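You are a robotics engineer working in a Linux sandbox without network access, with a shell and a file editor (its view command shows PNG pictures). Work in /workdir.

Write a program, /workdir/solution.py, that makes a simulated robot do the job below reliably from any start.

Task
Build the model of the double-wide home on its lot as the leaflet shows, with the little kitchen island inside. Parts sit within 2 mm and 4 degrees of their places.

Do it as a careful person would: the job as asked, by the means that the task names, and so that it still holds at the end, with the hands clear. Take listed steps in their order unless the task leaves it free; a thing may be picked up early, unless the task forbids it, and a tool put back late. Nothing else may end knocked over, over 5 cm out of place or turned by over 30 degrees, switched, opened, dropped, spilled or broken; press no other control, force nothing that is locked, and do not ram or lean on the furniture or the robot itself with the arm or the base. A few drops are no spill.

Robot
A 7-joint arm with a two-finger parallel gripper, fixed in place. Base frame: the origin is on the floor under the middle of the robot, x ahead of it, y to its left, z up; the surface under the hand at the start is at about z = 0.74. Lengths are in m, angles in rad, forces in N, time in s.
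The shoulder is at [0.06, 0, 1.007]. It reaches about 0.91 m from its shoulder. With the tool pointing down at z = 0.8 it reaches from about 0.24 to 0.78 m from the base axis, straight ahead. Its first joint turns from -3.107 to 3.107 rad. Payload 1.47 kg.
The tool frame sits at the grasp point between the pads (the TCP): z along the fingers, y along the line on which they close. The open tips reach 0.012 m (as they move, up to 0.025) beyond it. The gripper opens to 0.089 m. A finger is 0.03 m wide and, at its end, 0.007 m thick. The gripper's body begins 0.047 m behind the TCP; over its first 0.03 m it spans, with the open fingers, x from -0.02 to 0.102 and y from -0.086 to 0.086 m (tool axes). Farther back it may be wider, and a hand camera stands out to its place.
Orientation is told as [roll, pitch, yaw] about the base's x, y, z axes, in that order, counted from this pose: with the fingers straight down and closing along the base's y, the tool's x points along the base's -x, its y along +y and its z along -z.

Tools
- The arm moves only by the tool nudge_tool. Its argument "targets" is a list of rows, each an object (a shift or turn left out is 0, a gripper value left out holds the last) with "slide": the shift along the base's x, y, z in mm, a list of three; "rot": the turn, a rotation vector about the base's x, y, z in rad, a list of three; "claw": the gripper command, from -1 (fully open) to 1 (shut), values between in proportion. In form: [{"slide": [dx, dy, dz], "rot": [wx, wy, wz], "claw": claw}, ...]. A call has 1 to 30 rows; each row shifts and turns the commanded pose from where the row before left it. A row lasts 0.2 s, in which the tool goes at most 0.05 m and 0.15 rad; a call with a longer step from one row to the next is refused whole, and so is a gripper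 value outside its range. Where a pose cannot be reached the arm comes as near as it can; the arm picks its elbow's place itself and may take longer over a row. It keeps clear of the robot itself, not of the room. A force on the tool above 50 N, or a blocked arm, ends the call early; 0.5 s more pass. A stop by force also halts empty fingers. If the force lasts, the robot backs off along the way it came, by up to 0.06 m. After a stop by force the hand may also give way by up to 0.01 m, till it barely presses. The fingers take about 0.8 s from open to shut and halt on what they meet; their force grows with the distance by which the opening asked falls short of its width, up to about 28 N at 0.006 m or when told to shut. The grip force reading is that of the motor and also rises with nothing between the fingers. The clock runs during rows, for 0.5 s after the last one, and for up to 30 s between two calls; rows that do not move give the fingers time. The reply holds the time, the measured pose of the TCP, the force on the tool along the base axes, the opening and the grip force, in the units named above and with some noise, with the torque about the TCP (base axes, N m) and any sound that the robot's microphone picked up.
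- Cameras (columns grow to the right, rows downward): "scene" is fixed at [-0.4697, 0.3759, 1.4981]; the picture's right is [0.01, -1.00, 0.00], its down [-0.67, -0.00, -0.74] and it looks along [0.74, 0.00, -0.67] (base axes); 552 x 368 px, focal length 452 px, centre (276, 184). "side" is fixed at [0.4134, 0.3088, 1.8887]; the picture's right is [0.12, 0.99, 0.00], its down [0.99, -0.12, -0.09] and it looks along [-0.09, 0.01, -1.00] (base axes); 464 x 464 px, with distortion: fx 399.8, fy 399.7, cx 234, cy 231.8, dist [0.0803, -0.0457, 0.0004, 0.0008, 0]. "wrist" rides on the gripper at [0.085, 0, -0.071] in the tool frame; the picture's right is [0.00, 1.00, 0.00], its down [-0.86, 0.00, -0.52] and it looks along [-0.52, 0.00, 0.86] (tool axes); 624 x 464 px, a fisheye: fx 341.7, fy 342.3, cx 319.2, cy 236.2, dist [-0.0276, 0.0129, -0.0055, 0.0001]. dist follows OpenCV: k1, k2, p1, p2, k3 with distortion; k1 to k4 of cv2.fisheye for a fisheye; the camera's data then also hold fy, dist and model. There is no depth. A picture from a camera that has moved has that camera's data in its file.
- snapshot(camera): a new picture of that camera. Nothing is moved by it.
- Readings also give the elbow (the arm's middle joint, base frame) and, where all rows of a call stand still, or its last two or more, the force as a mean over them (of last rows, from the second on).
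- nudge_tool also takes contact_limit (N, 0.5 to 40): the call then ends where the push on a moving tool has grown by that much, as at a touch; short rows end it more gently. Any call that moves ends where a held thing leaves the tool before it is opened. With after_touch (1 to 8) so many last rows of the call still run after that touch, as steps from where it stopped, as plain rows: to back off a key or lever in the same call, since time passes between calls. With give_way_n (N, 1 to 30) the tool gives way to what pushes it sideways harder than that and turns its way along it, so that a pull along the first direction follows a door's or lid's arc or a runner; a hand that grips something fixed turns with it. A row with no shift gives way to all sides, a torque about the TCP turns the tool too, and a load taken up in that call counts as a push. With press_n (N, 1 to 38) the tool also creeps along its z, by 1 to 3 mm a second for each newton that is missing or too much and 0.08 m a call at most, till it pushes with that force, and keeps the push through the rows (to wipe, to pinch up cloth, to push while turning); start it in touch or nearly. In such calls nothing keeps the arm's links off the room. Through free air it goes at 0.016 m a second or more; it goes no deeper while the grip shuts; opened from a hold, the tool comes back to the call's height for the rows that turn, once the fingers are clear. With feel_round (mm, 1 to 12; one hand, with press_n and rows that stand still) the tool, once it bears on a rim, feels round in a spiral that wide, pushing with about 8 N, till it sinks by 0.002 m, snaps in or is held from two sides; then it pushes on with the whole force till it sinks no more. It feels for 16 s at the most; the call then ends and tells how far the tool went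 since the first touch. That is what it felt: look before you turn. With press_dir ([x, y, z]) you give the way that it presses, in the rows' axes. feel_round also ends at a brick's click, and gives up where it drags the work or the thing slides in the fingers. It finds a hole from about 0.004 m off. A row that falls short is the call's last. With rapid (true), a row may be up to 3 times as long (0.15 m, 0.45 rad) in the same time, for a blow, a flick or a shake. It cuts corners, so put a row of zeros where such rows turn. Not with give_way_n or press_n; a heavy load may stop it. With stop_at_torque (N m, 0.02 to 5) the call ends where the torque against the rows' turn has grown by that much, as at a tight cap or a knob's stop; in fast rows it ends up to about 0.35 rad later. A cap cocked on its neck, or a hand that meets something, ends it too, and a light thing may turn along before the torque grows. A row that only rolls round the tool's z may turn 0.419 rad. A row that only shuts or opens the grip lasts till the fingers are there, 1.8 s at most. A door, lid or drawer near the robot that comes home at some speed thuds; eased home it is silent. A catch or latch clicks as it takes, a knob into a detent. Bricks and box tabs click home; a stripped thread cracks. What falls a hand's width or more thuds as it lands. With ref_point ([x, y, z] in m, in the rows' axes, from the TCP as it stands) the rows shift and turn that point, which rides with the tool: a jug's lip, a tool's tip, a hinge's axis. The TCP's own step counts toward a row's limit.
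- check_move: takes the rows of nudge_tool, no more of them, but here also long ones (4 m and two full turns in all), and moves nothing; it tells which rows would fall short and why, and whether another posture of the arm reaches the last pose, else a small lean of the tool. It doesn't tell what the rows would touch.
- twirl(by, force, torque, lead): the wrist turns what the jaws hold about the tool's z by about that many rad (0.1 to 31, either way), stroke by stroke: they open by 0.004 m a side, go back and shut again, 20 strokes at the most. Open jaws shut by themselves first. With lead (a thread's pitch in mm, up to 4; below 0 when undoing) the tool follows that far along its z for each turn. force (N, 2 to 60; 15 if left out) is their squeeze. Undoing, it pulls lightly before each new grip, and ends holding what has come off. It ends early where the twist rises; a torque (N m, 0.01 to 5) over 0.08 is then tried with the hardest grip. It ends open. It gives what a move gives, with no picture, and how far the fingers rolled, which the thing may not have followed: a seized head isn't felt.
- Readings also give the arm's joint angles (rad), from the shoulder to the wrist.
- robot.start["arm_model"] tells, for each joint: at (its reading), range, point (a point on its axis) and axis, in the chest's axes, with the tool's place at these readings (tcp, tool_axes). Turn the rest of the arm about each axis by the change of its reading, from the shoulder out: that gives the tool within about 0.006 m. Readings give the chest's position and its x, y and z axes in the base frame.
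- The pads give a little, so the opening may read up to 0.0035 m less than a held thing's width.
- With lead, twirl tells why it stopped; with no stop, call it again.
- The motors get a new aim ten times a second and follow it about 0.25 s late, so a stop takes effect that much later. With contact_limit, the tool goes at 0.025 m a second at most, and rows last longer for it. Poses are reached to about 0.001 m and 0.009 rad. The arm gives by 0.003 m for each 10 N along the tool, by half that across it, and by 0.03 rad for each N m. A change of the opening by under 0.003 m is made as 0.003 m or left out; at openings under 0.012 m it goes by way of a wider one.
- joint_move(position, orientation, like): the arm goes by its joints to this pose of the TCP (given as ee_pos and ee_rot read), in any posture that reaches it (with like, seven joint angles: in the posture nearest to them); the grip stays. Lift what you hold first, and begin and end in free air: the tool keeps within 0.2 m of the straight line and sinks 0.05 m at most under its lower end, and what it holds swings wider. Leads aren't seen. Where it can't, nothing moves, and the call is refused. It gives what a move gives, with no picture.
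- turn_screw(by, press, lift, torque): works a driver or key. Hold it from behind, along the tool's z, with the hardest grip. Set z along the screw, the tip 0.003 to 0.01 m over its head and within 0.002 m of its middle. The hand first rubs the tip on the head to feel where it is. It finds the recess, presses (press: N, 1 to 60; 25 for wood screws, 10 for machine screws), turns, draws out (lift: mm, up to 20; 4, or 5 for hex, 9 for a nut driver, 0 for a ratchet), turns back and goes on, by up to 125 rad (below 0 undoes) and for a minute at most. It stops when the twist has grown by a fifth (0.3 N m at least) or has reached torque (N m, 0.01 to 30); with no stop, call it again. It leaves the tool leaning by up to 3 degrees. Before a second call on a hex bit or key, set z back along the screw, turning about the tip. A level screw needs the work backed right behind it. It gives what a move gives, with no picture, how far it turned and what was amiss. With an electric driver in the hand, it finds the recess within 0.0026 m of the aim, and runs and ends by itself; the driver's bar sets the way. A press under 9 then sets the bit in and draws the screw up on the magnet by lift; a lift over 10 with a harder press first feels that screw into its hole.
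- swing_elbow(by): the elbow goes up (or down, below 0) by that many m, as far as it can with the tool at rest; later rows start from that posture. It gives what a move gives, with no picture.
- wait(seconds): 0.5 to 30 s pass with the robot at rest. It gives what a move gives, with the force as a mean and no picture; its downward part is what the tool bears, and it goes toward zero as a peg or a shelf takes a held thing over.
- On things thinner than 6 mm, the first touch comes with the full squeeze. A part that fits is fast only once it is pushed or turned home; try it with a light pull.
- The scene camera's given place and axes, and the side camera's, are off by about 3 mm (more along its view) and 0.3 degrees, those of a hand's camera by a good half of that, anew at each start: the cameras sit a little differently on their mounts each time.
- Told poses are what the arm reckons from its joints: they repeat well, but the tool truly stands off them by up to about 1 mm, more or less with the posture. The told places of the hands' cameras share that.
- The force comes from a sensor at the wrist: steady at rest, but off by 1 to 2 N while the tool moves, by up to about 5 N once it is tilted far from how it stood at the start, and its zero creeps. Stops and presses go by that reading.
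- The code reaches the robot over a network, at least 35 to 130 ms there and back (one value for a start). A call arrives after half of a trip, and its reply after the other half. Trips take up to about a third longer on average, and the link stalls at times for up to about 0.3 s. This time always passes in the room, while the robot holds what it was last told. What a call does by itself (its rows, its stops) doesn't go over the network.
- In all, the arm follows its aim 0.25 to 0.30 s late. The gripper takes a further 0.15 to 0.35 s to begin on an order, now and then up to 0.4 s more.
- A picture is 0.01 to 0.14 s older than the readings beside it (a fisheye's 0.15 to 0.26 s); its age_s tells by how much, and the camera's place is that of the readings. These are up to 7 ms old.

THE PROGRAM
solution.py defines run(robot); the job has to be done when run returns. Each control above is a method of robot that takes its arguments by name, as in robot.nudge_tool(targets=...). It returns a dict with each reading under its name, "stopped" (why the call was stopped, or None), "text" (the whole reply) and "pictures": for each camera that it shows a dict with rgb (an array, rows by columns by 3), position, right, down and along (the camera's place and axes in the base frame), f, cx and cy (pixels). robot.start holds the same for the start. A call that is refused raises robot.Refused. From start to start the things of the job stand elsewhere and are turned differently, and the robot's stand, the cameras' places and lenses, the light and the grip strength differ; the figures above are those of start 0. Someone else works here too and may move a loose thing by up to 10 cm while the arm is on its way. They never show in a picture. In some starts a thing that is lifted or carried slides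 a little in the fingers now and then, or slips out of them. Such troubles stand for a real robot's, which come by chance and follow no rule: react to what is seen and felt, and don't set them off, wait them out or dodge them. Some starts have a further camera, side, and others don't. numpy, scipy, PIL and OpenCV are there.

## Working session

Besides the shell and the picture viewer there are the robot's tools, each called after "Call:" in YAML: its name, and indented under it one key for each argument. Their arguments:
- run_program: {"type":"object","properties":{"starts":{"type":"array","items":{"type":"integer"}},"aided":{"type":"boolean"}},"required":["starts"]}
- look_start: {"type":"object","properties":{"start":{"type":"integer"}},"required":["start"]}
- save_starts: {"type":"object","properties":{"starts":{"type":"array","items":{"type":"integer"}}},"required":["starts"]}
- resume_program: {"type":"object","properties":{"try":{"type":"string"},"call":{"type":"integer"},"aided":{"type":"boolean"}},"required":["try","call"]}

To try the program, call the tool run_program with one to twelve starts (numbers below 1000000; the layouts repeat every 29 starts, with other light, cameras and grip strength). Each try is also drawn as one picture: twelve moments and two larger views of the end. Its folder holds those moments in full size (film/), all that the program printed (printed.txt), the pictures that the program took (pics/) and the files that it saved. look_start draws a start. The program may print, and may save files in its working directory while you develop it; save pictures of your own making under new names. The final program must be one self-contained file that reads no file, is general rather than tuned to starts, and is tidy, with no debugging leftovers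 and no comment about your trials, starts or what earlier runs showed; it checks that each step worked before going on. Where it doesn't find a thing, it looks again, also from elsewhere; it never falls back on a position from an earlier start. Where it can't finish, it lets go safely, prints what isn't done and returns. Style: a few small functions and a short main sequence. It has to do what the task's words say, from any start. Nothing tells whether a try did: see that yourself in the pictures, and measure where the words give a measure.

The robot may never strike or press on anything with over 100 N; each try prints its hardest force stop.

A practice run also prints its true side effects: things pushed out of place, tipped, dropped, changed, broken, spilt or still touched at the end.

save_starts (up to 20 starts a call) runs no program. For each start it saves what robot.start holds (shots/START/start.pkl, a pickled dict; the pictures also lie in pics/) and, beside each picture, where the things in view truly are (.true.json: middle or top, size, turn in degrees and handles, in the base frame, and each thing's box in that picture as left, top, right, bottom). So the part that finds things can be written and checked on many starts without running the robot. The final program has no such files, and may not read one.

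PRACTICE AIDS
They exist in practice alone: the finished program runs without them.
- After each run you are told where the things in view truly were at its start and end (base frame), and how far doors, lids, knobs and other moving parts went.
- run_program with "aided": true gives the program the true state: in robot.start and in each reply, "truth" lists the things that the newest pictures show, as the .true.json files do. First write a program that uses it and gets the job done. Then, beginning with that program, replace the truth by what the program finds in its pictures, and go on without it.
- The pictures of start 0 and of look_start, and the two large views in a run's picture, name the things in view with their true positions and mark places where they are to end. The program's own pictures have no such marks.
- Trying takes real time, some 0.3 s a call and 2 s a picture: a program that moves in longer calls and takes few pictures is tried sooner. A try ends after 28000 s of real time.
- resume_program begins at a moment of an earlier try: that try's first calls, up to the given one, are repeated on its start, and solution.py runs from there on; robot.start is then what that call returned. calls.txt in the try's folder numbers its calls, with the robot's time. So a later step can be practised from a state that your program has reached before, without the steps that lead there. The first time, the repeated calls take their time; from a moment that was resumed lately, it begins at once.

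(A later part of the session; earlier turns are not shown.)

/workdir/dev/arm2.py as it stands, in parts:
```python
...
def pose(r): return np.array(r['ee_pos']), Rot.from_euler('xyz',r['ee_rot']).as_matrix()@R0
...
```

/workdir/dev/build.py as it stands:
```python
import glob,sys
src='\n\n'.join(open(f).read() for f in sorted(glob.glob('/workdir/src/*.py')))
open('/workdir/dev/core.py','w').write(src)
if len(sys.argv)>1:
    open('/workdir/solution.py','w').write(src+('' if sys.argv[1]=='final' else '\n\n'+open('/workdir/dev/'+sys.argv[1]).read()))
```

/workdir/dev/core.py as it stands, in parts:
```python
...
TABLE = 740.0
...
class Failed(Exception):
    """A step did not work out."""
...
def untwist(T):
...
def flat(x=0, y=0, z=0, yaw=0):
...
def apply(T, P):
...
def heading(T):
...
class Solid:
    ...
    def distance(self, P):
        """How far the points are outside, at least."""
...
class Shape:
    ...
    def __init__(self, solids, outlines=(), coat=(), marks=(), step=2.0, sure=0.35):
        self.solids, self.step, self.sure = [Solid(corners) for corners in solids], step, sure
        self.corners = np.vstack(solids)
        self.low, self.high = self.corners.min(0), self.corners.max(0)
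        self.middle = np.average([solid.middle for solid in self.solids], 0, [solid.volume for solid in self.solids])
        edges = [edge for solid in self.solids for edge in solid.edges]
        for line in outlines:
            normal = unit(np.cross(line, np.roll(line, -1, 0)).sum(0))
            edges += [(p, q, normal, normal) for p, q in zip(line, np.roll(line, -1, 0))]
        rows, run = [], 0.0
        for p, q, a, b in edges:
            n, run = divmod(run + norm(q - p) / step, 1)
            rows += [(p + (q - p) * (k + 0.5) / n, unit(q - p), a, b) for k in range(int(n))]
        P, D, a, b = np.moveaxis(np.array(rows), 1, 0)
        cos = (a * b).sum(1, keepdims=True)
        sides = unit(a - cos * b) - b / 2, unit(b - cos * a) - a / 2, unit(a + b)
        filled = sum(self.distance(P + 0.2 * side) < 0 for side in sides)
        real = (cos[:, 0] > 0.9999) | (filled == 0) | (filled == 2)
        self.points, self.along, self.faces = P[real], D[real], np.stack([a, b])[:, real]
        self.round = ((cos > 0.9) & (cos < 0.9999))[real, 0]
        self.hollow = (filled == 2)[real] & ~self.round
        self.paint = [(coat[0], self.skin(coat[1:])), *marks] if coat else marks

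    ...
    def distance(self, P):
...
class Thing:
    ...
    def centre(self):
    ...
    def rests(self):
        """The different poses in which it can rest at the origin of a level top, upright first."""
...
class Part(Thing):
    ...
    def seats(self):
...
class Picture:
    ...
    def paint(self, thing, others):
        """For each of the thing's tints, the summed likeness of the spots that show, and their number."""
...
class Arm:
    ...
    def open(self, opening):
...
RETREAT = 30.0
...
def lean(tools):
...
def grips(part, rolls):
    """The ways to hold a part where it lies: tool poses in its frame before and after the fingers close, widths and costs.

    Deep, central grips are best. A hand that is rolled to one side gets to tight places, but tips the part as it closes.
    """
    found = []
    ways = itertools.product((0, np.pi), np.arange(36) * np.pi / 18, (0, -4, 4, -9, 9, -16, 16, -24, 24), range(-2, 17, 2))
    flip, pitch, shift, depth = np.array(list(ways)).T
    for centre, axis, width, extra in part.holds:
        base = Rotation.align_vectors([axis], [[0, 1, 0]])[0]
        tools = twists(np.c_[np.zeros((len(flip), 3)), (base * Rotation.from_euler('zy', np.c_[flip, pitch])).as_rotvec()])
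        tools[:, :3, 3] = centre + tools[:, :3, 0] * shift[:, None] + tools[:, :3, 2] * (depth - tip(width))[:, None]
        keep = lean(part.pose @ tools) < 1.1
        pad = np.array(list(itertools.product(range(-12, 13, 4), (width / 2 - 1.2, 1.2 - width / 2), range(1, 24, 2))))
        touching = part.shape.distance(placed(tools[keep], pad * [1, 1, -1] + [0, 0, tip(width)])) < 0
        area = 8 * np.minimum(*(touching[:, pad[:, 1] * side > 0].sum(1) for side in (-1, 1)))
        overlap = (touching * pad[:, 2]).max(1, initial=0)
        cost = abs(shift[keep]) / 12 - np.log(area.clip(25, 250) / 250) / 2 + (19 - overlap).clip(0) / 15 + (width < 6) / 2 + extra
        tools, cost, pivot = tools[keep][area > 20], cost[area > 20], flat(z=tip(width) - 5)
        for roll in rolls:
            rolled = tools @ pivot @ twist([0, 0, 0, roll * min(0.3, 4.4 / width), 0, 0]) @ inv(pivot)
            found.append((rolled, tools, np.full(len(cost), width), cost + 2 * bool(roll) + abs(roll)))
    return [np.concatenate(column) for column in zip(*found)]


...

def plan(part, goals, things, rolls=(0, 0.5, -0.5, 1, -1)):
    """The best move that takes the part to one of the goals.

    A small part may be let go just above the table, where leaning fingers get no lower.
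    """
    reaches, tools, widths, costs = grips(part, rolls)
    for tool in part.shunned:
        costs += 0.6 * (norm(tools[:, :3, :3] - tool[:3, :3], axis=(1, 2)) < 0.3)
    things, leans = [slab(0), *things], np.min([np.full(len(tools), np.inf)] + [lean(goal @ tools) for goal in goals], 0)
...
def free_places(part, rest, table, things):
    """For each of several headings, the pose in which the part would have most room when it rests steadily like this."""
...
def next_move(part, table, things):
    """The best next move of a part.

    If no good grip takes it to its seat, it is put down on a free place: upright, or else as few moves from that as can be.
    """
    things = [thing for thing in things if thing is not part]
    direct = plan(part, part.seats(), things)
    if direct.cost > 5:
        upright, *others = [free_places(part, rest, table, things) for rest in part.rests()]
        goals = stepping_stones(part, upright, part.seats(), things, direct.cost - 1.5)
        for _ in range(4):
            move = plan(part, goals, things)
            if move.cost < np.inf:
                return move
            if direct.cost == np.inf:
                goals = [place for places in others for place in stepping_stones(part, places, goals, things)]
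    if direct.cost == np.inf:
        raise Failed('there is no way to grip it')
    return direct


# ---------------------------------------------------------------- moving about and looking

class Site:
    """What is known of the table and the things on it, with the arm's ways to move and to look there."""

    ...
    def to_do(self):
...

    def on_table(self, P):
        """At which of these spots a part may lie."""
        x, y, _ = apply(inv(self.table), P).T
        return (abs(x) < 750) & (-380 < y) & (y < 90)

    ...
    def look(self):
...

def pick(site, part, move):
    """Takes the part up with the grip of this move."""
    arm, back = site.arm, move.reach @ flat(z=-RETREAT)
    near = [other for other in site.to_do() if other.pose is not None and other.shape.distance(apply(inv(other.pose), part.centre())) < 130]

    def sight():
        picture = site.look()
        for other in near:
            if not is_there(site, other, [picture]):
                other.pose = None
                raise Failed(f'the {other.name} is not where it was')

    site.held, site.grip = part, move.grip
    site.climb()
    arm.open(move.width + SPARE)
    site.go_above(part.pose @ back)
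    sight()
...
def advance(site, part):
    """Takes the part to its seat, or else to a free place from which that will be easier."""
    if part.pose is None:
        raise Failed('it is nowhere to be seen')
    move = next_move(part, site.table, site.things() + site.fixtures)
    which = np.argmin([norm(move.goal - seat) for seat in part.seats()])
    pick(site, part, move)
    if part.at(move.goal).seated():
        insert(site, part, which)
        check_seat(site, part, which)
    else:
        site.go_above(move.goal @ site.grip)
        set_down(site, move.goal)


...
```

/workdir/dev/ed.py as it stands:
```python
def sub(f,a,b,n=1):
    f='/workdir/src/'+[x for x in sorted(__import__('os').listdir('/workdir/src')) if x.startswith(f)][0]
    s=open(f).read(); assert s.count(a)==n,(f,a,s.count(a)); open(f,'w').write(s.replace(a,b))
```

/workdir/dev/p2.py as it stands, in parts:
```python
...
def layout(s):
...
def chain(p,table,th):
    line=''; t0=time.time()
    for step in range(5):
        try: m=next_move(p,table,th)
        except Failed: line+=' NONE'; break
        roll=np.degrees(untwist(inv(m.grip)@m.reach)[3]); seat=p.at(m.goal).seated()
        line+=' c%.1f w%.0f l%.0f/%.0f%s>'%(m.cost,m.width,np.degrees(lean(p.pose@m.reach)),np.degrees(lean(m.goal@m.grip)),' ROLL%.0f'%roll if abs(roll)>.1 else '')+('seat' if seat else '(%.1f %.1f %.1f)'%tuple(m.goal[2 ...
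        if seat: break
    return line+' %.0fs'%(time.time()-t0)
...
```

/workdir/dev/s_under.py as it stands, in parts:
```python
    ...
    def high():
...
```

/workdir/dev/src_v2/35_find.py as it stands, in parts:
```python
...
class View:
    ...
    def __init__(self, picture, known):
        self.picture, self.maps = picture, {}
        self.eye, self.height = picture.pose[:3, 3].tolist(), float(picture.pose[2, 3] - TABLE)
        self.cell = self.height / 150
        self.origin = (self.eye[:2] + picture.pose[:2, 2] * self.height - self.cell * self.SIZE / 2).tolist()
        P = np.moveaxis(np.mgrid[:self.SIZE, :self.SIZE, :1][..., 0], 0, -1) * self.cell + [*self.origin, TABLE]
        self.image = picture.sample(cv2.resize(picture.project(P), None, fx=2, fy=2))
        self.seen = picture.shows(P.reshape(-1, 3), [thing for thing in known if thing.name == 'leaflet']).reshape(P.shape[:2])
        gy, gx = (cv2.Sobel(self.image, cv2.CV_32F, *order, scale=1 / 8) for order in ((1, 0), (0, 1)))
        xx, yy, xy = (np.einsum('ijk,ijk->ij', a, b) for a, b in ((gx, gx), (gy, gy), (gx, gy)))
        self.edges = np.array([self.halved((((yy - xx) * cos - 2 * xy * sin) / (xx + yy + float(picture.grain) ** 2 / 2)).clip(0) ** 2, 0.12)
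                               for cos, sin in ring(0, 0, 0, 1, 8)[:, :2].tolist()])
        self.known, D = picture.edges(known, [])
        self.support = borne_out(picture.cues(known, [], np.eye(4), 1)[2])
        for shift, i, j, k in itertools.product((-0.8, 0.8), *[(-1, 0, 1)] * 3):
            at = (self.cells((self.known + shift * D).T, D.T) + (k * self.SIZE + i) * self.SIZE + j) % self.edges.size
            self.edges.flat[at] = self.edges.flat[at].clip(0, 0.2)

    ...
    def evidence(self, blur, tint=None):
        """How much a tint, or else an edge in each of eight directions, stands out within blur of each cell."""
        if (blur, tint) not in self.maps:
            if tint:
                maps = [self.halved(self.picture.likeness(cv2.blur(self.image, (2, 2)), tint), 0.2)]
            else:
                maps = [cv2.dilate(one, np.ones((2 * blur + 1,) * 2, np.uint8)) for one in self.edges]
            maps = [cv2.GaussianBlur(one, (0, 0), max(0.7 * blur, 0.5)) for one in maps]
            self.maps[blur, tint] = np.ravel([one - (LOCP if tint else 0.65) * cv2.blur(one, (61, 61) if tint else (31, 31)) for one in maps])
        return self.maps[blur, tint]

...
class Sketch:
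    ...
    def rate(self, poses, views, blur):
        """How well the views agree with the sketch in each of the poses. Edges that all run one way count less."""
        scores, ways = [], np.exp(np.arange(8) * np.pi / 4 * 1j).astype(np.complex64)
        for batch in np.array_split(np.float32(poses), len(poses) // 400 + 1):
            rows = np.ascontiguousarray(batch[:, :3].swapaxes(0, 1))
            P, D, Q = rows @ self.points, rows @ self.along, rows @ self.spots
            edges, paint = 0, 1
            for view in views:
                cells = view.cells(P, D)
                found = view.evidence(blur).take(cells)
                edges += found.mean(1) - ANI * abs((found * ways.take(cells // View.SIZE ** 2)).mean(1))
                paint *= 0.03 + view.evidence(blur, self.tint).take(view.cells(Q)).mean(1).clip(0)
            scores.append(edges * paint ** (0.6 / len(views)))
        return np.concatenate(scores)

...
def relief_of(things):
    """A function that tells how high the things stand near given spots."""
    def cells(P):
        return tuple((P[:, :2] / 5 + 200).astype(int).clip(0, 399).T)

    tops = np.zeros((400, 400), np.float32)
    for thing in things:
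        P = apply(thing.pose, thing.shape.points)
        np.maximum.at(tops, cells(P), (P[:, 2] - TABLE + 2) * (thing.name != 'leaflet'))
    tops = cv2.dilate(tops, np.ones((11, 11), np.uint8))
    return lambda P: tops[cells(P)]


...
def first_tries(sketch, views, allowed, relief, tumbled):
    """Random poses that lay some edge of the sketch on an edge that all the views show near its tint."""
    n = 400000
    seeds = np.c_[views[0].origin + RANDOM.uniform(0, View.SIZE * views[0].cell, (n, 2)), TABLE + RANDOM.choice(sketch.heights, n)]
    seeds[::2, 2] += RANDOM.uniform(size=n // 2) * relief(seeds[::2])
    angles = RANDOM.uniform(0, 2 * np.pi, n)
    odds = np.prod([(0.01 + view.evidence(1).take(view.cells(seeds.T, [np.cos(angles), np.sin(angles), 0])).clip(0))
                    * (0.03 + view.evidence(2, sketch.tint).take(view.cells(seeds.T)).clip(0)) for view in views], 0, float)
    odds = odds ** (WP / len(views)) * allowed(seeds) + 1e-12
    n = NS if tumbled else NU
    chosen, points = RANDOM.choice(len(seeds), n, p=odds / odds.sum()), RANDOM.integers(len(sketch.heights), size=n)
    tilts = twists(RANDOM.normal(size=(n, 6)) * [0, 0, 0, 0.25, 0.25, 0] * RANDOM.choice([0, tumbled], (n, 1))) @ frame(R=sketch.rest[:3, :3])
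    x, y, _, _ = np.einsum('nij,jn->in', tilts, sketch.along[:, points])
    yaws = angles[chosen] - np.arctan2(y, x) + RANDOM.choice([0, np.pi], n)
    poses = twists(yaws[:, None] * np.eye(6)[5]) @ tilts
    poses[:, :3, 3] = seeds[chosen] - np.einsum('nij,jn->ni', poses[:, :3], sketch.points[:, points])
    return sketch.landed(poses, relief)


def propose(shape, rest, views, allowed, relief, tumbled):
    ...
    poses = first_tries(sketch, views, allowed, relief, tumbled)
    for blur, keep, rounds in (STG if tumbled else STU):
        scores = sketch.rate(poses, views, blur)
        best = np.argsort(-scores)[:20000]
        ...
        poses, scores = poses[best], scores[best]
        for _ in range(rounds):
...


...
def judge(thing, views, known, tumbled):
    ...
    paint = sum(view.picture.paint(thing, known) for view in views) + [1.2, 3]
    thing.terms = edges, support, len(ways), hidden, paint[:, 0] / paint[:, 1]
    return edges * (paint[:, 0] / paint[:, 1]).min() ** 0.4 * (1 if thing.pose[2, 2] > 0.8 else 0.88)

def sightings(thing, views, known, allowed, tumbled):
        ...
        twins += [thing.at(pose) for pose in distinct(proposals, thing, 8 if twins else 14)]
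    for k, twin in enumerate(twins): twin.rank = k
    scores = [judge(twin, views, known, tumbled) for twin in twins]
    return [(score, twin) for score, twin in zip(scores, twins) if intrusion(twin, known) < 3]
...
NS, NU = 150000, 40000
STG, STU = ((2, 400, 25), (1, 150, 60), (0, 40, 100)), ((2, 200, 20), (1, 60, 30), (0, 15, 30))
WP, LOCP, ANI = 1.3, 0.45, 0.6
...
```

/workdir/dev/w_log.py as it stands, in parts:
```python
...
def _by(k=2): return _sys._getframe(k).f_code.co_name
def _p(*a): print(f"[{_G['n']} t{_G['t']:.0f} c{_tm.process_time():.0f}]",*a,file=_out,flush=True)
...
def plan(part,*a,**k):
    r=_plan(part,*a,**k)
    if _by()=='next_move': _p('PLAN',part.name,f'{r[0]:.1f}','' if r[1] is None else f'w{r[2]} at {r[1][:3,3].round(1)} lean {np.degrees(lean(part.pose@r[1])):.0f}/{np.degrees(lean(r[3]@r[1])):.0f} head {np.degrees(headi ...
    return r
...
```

```bash
cd /workdir/dev; export OMP_NUM_THREADS=1 OPENBLAS_NUM_THREADS=1; python3 - <<'EOF'
from ed import sub
sub('50','roll * min(0.3, 4.4 / width)','roll * min(0.1, 1.8 / width)')
sub('50','cost + 2 * bool(roll) + abs(roll)','cost + 2 * bool(roll) + abs(roll) / 3')
sub('50','rolls=(0, 0.5, -0.5, 1, -1)','rolls=range(-3, 4)')
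# tidy the finder
sub('35','''[thing for thing in known if thing.name == 'leaflet']''','''[thing for thing in known if thing.shape.tall]''')
sub('35','''(P[:, 2] - TABLE + 2) * (thing.name != 'leaflet'))''','''(P[:, 2] - TABLE + 2) * (not thing.shape.tall))''')
sub('10','''        self.low, self.high = self.corners.min(0), self.corners.max(0)
        self.middle = np.average''','''        self.low, self.high = self.corners.min(0), self.corners.max(0)
        self.tall = self.high[2] > 200
        self.middle = np.average''')
sub('35','(LOCP if tint else 0.65)','(0.45 if tint else 0.65)')
sub('35','ANI * abs','0.6 * abs')
sub('35','(WP / len(views))','(1.3 / len(views))')
sub('35','n = NS if tumbled else NU','n = 150000 if tumbled else 40000')
sub('35','''    for blur, keep, rounds in (STG if tumbled else STU):
''','''    stages = ((2, 400, 25), (1, 150, 60), (0, 40, 100)) if tumbled else ((2, 200, 20), (1, 60, 30), (0, 15, 30))
    for blur, keep, rounds in stages:
''')
sub('35','''    thing.terms = edges, support, len(ways), hidden, paint[:, 0] / paint[:, 1]
''','')
sub('35','''    for k, twin in enumerate(twins): twin.rank = k
''','')
s=open('/workdir/src/35_find.py').read(); s=s[:s.index('\n\nNS, NU')]; open('/workdir/src/35_find.py','w').write(s)
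s=open('w_log.py').read()
a=s.index("    if _by()=='next_move'"); b=s.index('\n',a)
s=s[:a]+"""    if _by()=='next_move': _p('PLAN',part.name,f'{r.cost:.1f}','' if r.grip is None else f'w{r.width} at {r.grip[:3,3].round(1)} lean {np.degrees(lean(part.pose@r.reach)):.0f}/{np.degrees(lean(r.goal@r.grip)):.0f} roll {np.degrees(untwist(inv(r.grip)@r.reach)[3]):.0f} head {np.degrees(heading(r.grip)):.0f} to {r.goal[2,:3].round(1)} {r.goal[:3,3].round()}')"""+s[b:]
open('w_log.py','w').write(s)
EOF
cat w_log.py chaos_tail.py > w_chaos.py; python3 build.py; tail -5 ../src/35_find.py; time ./par.sh p2.py $(seq 0 28)
```

```text
def within(centre, radius):
    """A function that tells which spots lie in this circle."""
    return lambda P: norm(P[:, :2] - centre[:2], axis=1) < radius
0 no leaflet
5 no leaflet
6 no leaflet
x 0 canopy at(220,-24,-88) r619  c4.8 w55 l30/30>(0.0 0.0 1.0) c1.0 w55 l0/0>seat 6s
x 0 island at(-480,-8,-57) r757  c2.5 w13 l10/10>(0.0 0.0 1.0) c2.4 w36 l0/0>seat 7s
x 2 porch at(-278,-30,0) r672  c4.6 w58 l10/10>seat 1s
x 3 canopy at(259,9,4) r637  c2.1 w31 l20/20>(0.0 0.0 1.0) c0.8 w55 l0/0>seat 8s
x 3 stairway at(-265,-7,1) r660  c6.9 w30 l10/0 ROLL-10>(0.0 0.0 1.0) c3.0 w30 l0/0>seat 4s
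x 4 canopy at(271,7,-2) r611  c1.4 w31 l10/10>(0.0 0.0 1.0) c0.9 w55 l0/0>seat 10s
x 4 island at(-440,21,-128) r806  c5.3 w36 l30/30>(0.0 0.0 1.0) c2.3 w36 l0/0>seat 13s
x 5 canopy at(220,-42,124) r593  c3.6 w31 l20/20>(0.0 0.0 1.0) c0.9 w55 l0/0>seat 8s
x 6 stairway at(-480,13,-1) r739  c3.2 w30 l10/10>(0.0 0.0 1.0) c3.7 w30 l0/0>seat 5s
x 7 stairway at(-465,-141,113) r645  c4.9 w30 l10/10>seat 0s
x 8 island at(-271,46,-135) r698  c3.6 w13 l10/10>(0.0 0.0 1.0) c2.3 w36 l0/0>seat 6s
x 8 stairway at(-427,-16,-65) r727  c4.5 w30 l20/20>(0.0 0.0 1.0) c2.9 w30 l0/0>seat 6s
x 11 stairway at(-414,-12,133) r736  c5.4 w30 l7/0 ROLL-7>(0.0 0.0 1.0) c3.2 w30 l0/0>seat 7s
x 12 island at(-432,-80,148) r730  c2.6 w13 l10/10>(0.0 0.0 1.0) c2.3 w36 l0/0>seat 5s
x 12 porch at(-269,-5,30) r689  c2.1 w40 l10/10>(0.0 0.0 1.0) c2.1 w58 l10/10>seat 6s
x 12 stairway at(-352,4,-116) r742  c4.7 w30 l10/10>seat 0s
x 13 porch at(-255,-19,0) r595  c3.1 w40 l20/20>(0.0 0.0 1.0) c2.2 w58 l0/0>seat 6s
x 15 porch at(-278,-40,12) r638  c4.7 w58 l30/30>seat 1s
x 17 island at(-415,12,71) r779  c5.0 w36 l20/20>seat 1s
x 17 stairway at(-246,-40,153) r636  c4.5 w30 l20/20>(0.0 0.0 1.0) c2.9 w30 l0/0>seat 4s
x 18 island at(-409,-2,-26) r780  c3.6 w13 l20/20>(0.0 0.0 1.0) c2.2 w36 l0/0>seat 9s
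x 18 porch at(-302,10,80) r714  c2.1 w40 l10/10>(0.0 0.0 1.0) c2.0 w58 l0/0>seat 6s
x 18 stairway at(-427,-66,50) r753  c3.2 w30 l10/10>(0.0 0.0 1.0) c3.2 w30 l0/0>seat 4s
x 19 stairway at(-400,24,47) r651  c5.0 w30 l0/0>seat 4s
x 21 stairway at(-254,-16,131) r622  c4.2 w30 l10/10>(0.0 0.0 1.0) c3.0 w30 l0/0>seat 4s
x 22 island at(-260,35,177) r718  c7.1 w13 l15/10 ROLL-11>(0.0 0.0 1.0) c2.3 w36 l0/0>seat 8s
x 22 porch at(-271,-15,-1) r681  c2.3 w40 l10/10>(0.0 0.0 1.0) c2.2 w58 l0/0>seat 5s
x 23 stairway at(-268,3,-177) r517  c6.4 w30 l7/0 ROLL7>(0.0 0.0 1.0) c3.6 w30 l0/0>seat 5s
x 24 island at(-358,44,-78) r740  c2.5 w13 l10/10>(0.0 0.0 1.0) c2.3 w36 l0/0>seat 4s
x 25 porch at(-259,-30,-4) r559  c2.9 w40 l10/10>(0.0 0.0 1.0) c2.1 w58 l0/0>seat 4s
x 26 canopy at(275,15,7) r627  c1.2 w31 l10/10>(0.0 0.0 1.0) c0.9 w55 l0/0>seat 8s
x 26 island at(-335,34,-145) r764  c4.2 w36 l20/20>(0.0 0.0 1.0) c2.5 w36 l0/0>seat 7s
x 26 stairway at(-389,-10,-19) r762  c6.0 w30 l30/30>(0.0 0.0 1.0) c3.8 w30 l0/0>seat 8s
x 27 canopy at(262,8,100) r693  c5.3 w55 l11/10 ROLL4>(0.0 0.0 1.0) c0.9 w55 l0/0>seat 10s
x 27 island at(-402,-22,-88) r762  c3.7 w13 l20/20>(0.0 0.0 1.0) c2.2 w36 l0/0>seat 8s
x 27 stairway at(-453,-35,170) r782  c5.6 w30 l30/30>(0.0 0.0 1.0) c2.9 w30 l0/0>seat 7s
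x 28 island at(-417,-9,-17) r757  c3.7 w13 l20/20>(0.0 0.0 1.0) c2.2 w36 l0/0>seat 7s
x 28 porch at(-262,7,-9) r663  c4.3 w40 l10/10>(0.0 0.0 1.0) c2.0 w58 l0/0>seat 6s
x 28 stairway at(-351,-7,-96) r711  c1.9 w30 l0/0>(0.0 0.0 1.0) c3.1 w30 l0/0>seat 3s
real	3m58.154s
user	6m6.628s
sys	0m38.145s
```

```bash
cd /workdir/dev; export OMP_NUM_THREADS=1 OPENBLAS_NUM_THREADS=1; python3 - <<'EOF'
from ed import sub
sub('50','''    if direct.cost == np.inf:
        raise Failed('there is no way to grip it')
    return direct
''','''    return direct


def move_aside(part, table, things):
    """The best move that takes a part from where it is in the way to a free place."""
    return plan(part, free_places(part, np.eye(4), table, things), [thing for thing in things if thing is not part])
''')
sub('70','''def pick(site, part, move):
    """Takes the part up with the grip of this move."""
    arm, back = site.arm, move.reach @ flat(z=-RETREAT)
    near = [other for other in site.to_do() if other.pose is not None and other.shape.distance(apply(inv(other.pose), part.centre())) < 130]

    def sight():
        picture = site.look()
        for other in near:
''','''def pick(site, part, move):
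    """Takes the part up with the grip of this move."""
    arm, back = site.arm, move.reach @ flat(z=-RETREAT)

    def sight():
        picture = site.look()
        for other in [part, *site.neighbours(part)]:
''')
sub('60','''    def on_table(self, P):''','''    def neighbours(self, part):
        """The other loose parts that lie near a part, the nearest first."""
        loose = [other for other in self.to_do() if other.pose is not None and other is not part]
        gaps = {other: other.shape.distance(apply(inv(other.pose), part.centre())) for other in loose}
        return sorted((other for other in loose if gaps[other] < 130), key=gaps.get)

    def on_table(self, P):''')
sub('70','''    """Takes the part to its seat, or else to a free place from which that will be easier."""
    if part.pose is None:
        raise Failed('it is nowhere to be seen')
    move = next_move(part, site.table, site.things() + site.fixtures)
''','''    """Takes the part to its seat, or to a free place from which that will be easier, or else takes another out of its way."""
    if part.pose is None:
        raise Failed('it is nowhere to be seen')
    things = site.things() + site.fixtures
    move = next_move(part, site.table, things)
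    for neighbour in site.neighbours(part):
        if move.goal is None:
            part, move = neighbour, move_aside(neighbour, site.table, things)
    if move.goal is None:
        raise Failed('there is no way to grip it')
''')
s=open('p2.py').read()
s=s.replace("""        try: m=next_move(p,table,th)
        except Failed: line+=' NONE'; break
""","""        m=next_move(p,table,th)
        if m.goal is None: line+=' NONE'; break
""")
open('p2.py','w').write(s)
EOF
python3 build.py w_log.py; python3 -c "import core"; sed -n '/^def advance/,/^def recover/p' core.py
```

```text
def advance(site, part):
    """Takes the part to its seat, or to a free place from which that will be easier, or else takes another out of its way."""
    if part.pose is None:
        raise Failed('it is nowhere to be seen')
    things = site.things() + site.fixtures
    move = next_move(part, site.table, things)
    for neighbour in site.neighbours(part):
        if move.goal is None:
            part, move = neighbour, move_aside(neighbour, site.table, things)
    if move.goal is None:
        raise Failed('there is no way to grip it')
    which = np.argmin([norm(move.goal - seat) for seat in part.seats()])
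    pick(site, part, move)
    if part.at(move.goal).seated():
        insert(site, part, which)
        check_seat(site, part, which)
    else:
        site.go_above(move.goal @ site.grip)
        set_down(site, move.goal)


def recover(site, part, why):
```

```bash
cd /workdir/dev; export OMP_NUM_THREADS=1 OPENBLAS_NUM_THREADS=1; python3 - <<'EOF'
from ed import sub
sub('50','''    return plan(part, free_places(part, np.eye(4), table, things), [thing for thing in things if thing is not part])
''','''    places = [place for rest in part.rests() for place in free_places(part, rest, table, things)]
    return plan(part, places, [thing for thing in things if thing is not part])
''')
sub('70','''    if isinstance(why, Slipped):
        part.pose = None''','''    if isinstance(why, Slipped):
        site.held.pose = None''')
EOF
python3 build.py w_log.py; python3 - <<'EOF'
from p2 import *
lot,L,fixed,parts=layout(22); table=L@flat(x=(inv(L)@lot.pose)[0,3])
for p in parts[:4]: p.pose=p.seats()[0]
t=time.time(); m=move_aside(parts[8],table,[lot]+fixed+parts); print(m.cost,m.goal,time.time()-t)
EOF
```

```text
2.349811486647931 [[ -0.     1.     0.   115.59]
 [ -1.    -0.     0.   476.28]
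 [  0.     0.     1.   740.  ]
 [  0.     0.     0.     1.  ]] 0.7528016567230225
```

Call:
run_program:
  starts: [119,138]
  aided: true

```text
start 119: the program ran to its end; ended at 1472 s after 721 calls; force stops 0; side effects: none; picture: runs/022_start119/film.png
truly, at the start (base frame, m): model lot middle [0.353, 0.287, 0.755], turned -45.0 degrees; model chassis middle [0.199, 0.422, 0.746], turned 47.0 degrees; model chassis middle [0.108, 0.479, 0.746], turned 45.0 degrees; cream model section middle [0.078, 0.577, 0.76], turned 50.0 degrees; grey model section middle [-0.021, 0.64, 0.76], turned 53.0 degrees; model island middle [0.142, 0.737, 0.746], turned -142.0 degrees; cooler roof middle [0.479, 0.138, 0.755], turned 47.0 degrees; chimney roof middle [0.573, 0.051, 0.758], turned 44.0 degrees; ridge cap middle [0.613, -0.011, 0.752], turned -140.0 degrees; model porch middle [0.228, 0.683, 0.748], turned -87.0 degrees; model stairway middle [0.265, 0.627, 0.746], turned -45.0 degrees; porch canopy middle [0.641, 0.261, 0.768], turned -42.0 degrees; model tree middle [0.682, 0.166, 0.778], turned -8.0 degrees; yard sign middle [0.713, 0.231, 0.758], turned 157.0 degrees; model leaflet middle [0.454, 0.441, 0.89], turned -46.0 degrees; wide window middle [0.535, 0.535, 1.085], slid to -0.0 (shut 0.0, open 0.3)
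truly, at the end (base frame, m): model lot middle [0.354, 0.288, 0.755], turned -45.0 degrees; model chassis middle [0.362, 0.297, 0.758], turned -45.0 degrees; model chassis middle [0.401, 0.336, 0.758], turned 135.0 degrees; cream model section middle [0.362, 0.297, 0.784], turned -45.0 degrees; grey model section middle [0.401, 0.336, 0.784], turned 135.0 degrees; model island middle [0.334, 0.325, 0.775], turned 136.0 degrees; cooler roof middle [0.361, 0.296, 0.813], turned -45.0 degrees; chimney roof middle [0.402, 0.338, 0.816], turned 135.0 degrees; ridge cap middle [0.382, 0.318, 0.819], turned -45.0 degrees; model porch middle [0.35, 0.241, 0.76], turned -45.0 degrees; model stairway middle [0.296, 0.619, 0.746], turned -5.0 degrees; porch canopy middle [0.641, 0.261, 0.768], turned -42.0 degrees; model tree middle [0.682, 0.166, 0.778], turned -8.0 degrees; yard sign middle [0.713, 0.231, 0.758], turned 157.0 degrees; red double breaker middle [0.636, -0.191, 0.777], turned -45.0 degrees; model leaflet middle [0.452, 0.44, 0.89], turned -45.0 degrees
truly, parts that move: wide window slides from 0 (shut) to 300 (open) mm: -0 at the start, -0 to -0 on the way, -0 at the end
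stairway: the fingers did not close on it
stairway: the fingers did not close on it
stairway: there is no way to grip it
stairway: there is no way to grip it
stairway: there is no way to grip it
stairway: there is no way to grip it
stairway: there is no way to grip it
stairway: there is no way to grip it
stairway: there is no way to grip it
stairway: there is no way to grip it
stairway: there is no way to grip it
stairway: there is no way to grip it
Not built in: stairway, canopy, sign, tree

start 138: the program ran to its end; ended at 1306 s after 741 calls; force stops 0; side effects: none; picture: runs/022_start138/film.png
truly, at the start (base frame, m): model lot middle [0.324, 0.317, 0.755], turned -41.0 degrees; model chassis middle [0.166, 0.451, 0.746], turned 40.0 degrees; model chassis middle [0.087, 0.501, 0.746], turned 47.0 degrees; cream model section middle [0.061, 0.572, 0.76], turned 45.0 degrees; grey model section middle [0.028, 0.666, 0.76], turned -134.0 degrees; model island middle [0.263, 0.689, 0.746], turned 132.0 degrees; cooler roof middle [0.481, 0.157, 0.755], turned 44.0 degrees; chimney roof middle [0.547, 0.086, 0.758], turned 43.0 degrees; ridge cap middle [0.582, 0.016, 0.752], turned -139.0 degrees; model porch middle [0.22, 0.662, 0.748], turned -46.0 degrees; model stairway middle [0.169, 0.703, 0.746], turned -81.0 degrees; porch canopy middle [0.624, 0.243, 0.768], turned -132.0 degrees; model tree middle [0.742, 0.184, 0.778], turned 128.0 degrees; yard sign middle [0.695, 0.226, 0.758], turned -88.0 degrees; red double breaker middle [0.601, -0.156, 0.777], turned -45.0 degrees; green breaker middle [0.513, -0.226, 0.777], turned -45.0 degrees
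truly, at the end (base frame, m): model lot middle [0.324, 0.316, 0.755], turned -41.0 degrees; model chassis middle [0.369, 0.368, 0.758], turned -41.0 degrees; model chassis middle [0.333, 0.326, 0.758], turned -41.0 degrees; cream model section middle [0.333, 0.326, 0.784], turned -41.0 degrees; grey model section middle [0.369, 0.367, 0.784], turned 139.0 degrees; model island middle [0.303, 0.353, 0.775], turned -41.0 degrees; cooler roof middle [0.332, 0.324, 0.813], turned -41.0 degrees; chimney roof middle [0.371, 0.369, 0.816], turned 139.0 degrees; ridge cap middle [0.352, 0.347, 0.819], turned 139.0 degrees; model porch middle [0.324, 0.269, 0.76], turned -41.0 degrees; model stairway middle [0.302, 0.245, 0.758], turned -41.0 degrees; porch canopy middle [0.324, 0.269, 0.78], turned -41.0 degrees; model tree middle [0.203, 0.336, 0.79], turned 68.0 degrees; yard sign middle [0.235, 0.282, 0.77], turned -41.0 degrees; model leaflet middle [0.422, 0.481, 0.89], turned -45.0 degrees; wide window middle [0.499, 0.57, 1.085], slid to -0.0 (shut 0.0, open 0.3)
truly, parts that move: wide window slides from 0 (shut) to 300 (open) mm: -0 at the start, -0 to -0 on the way, -0 at the end
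```

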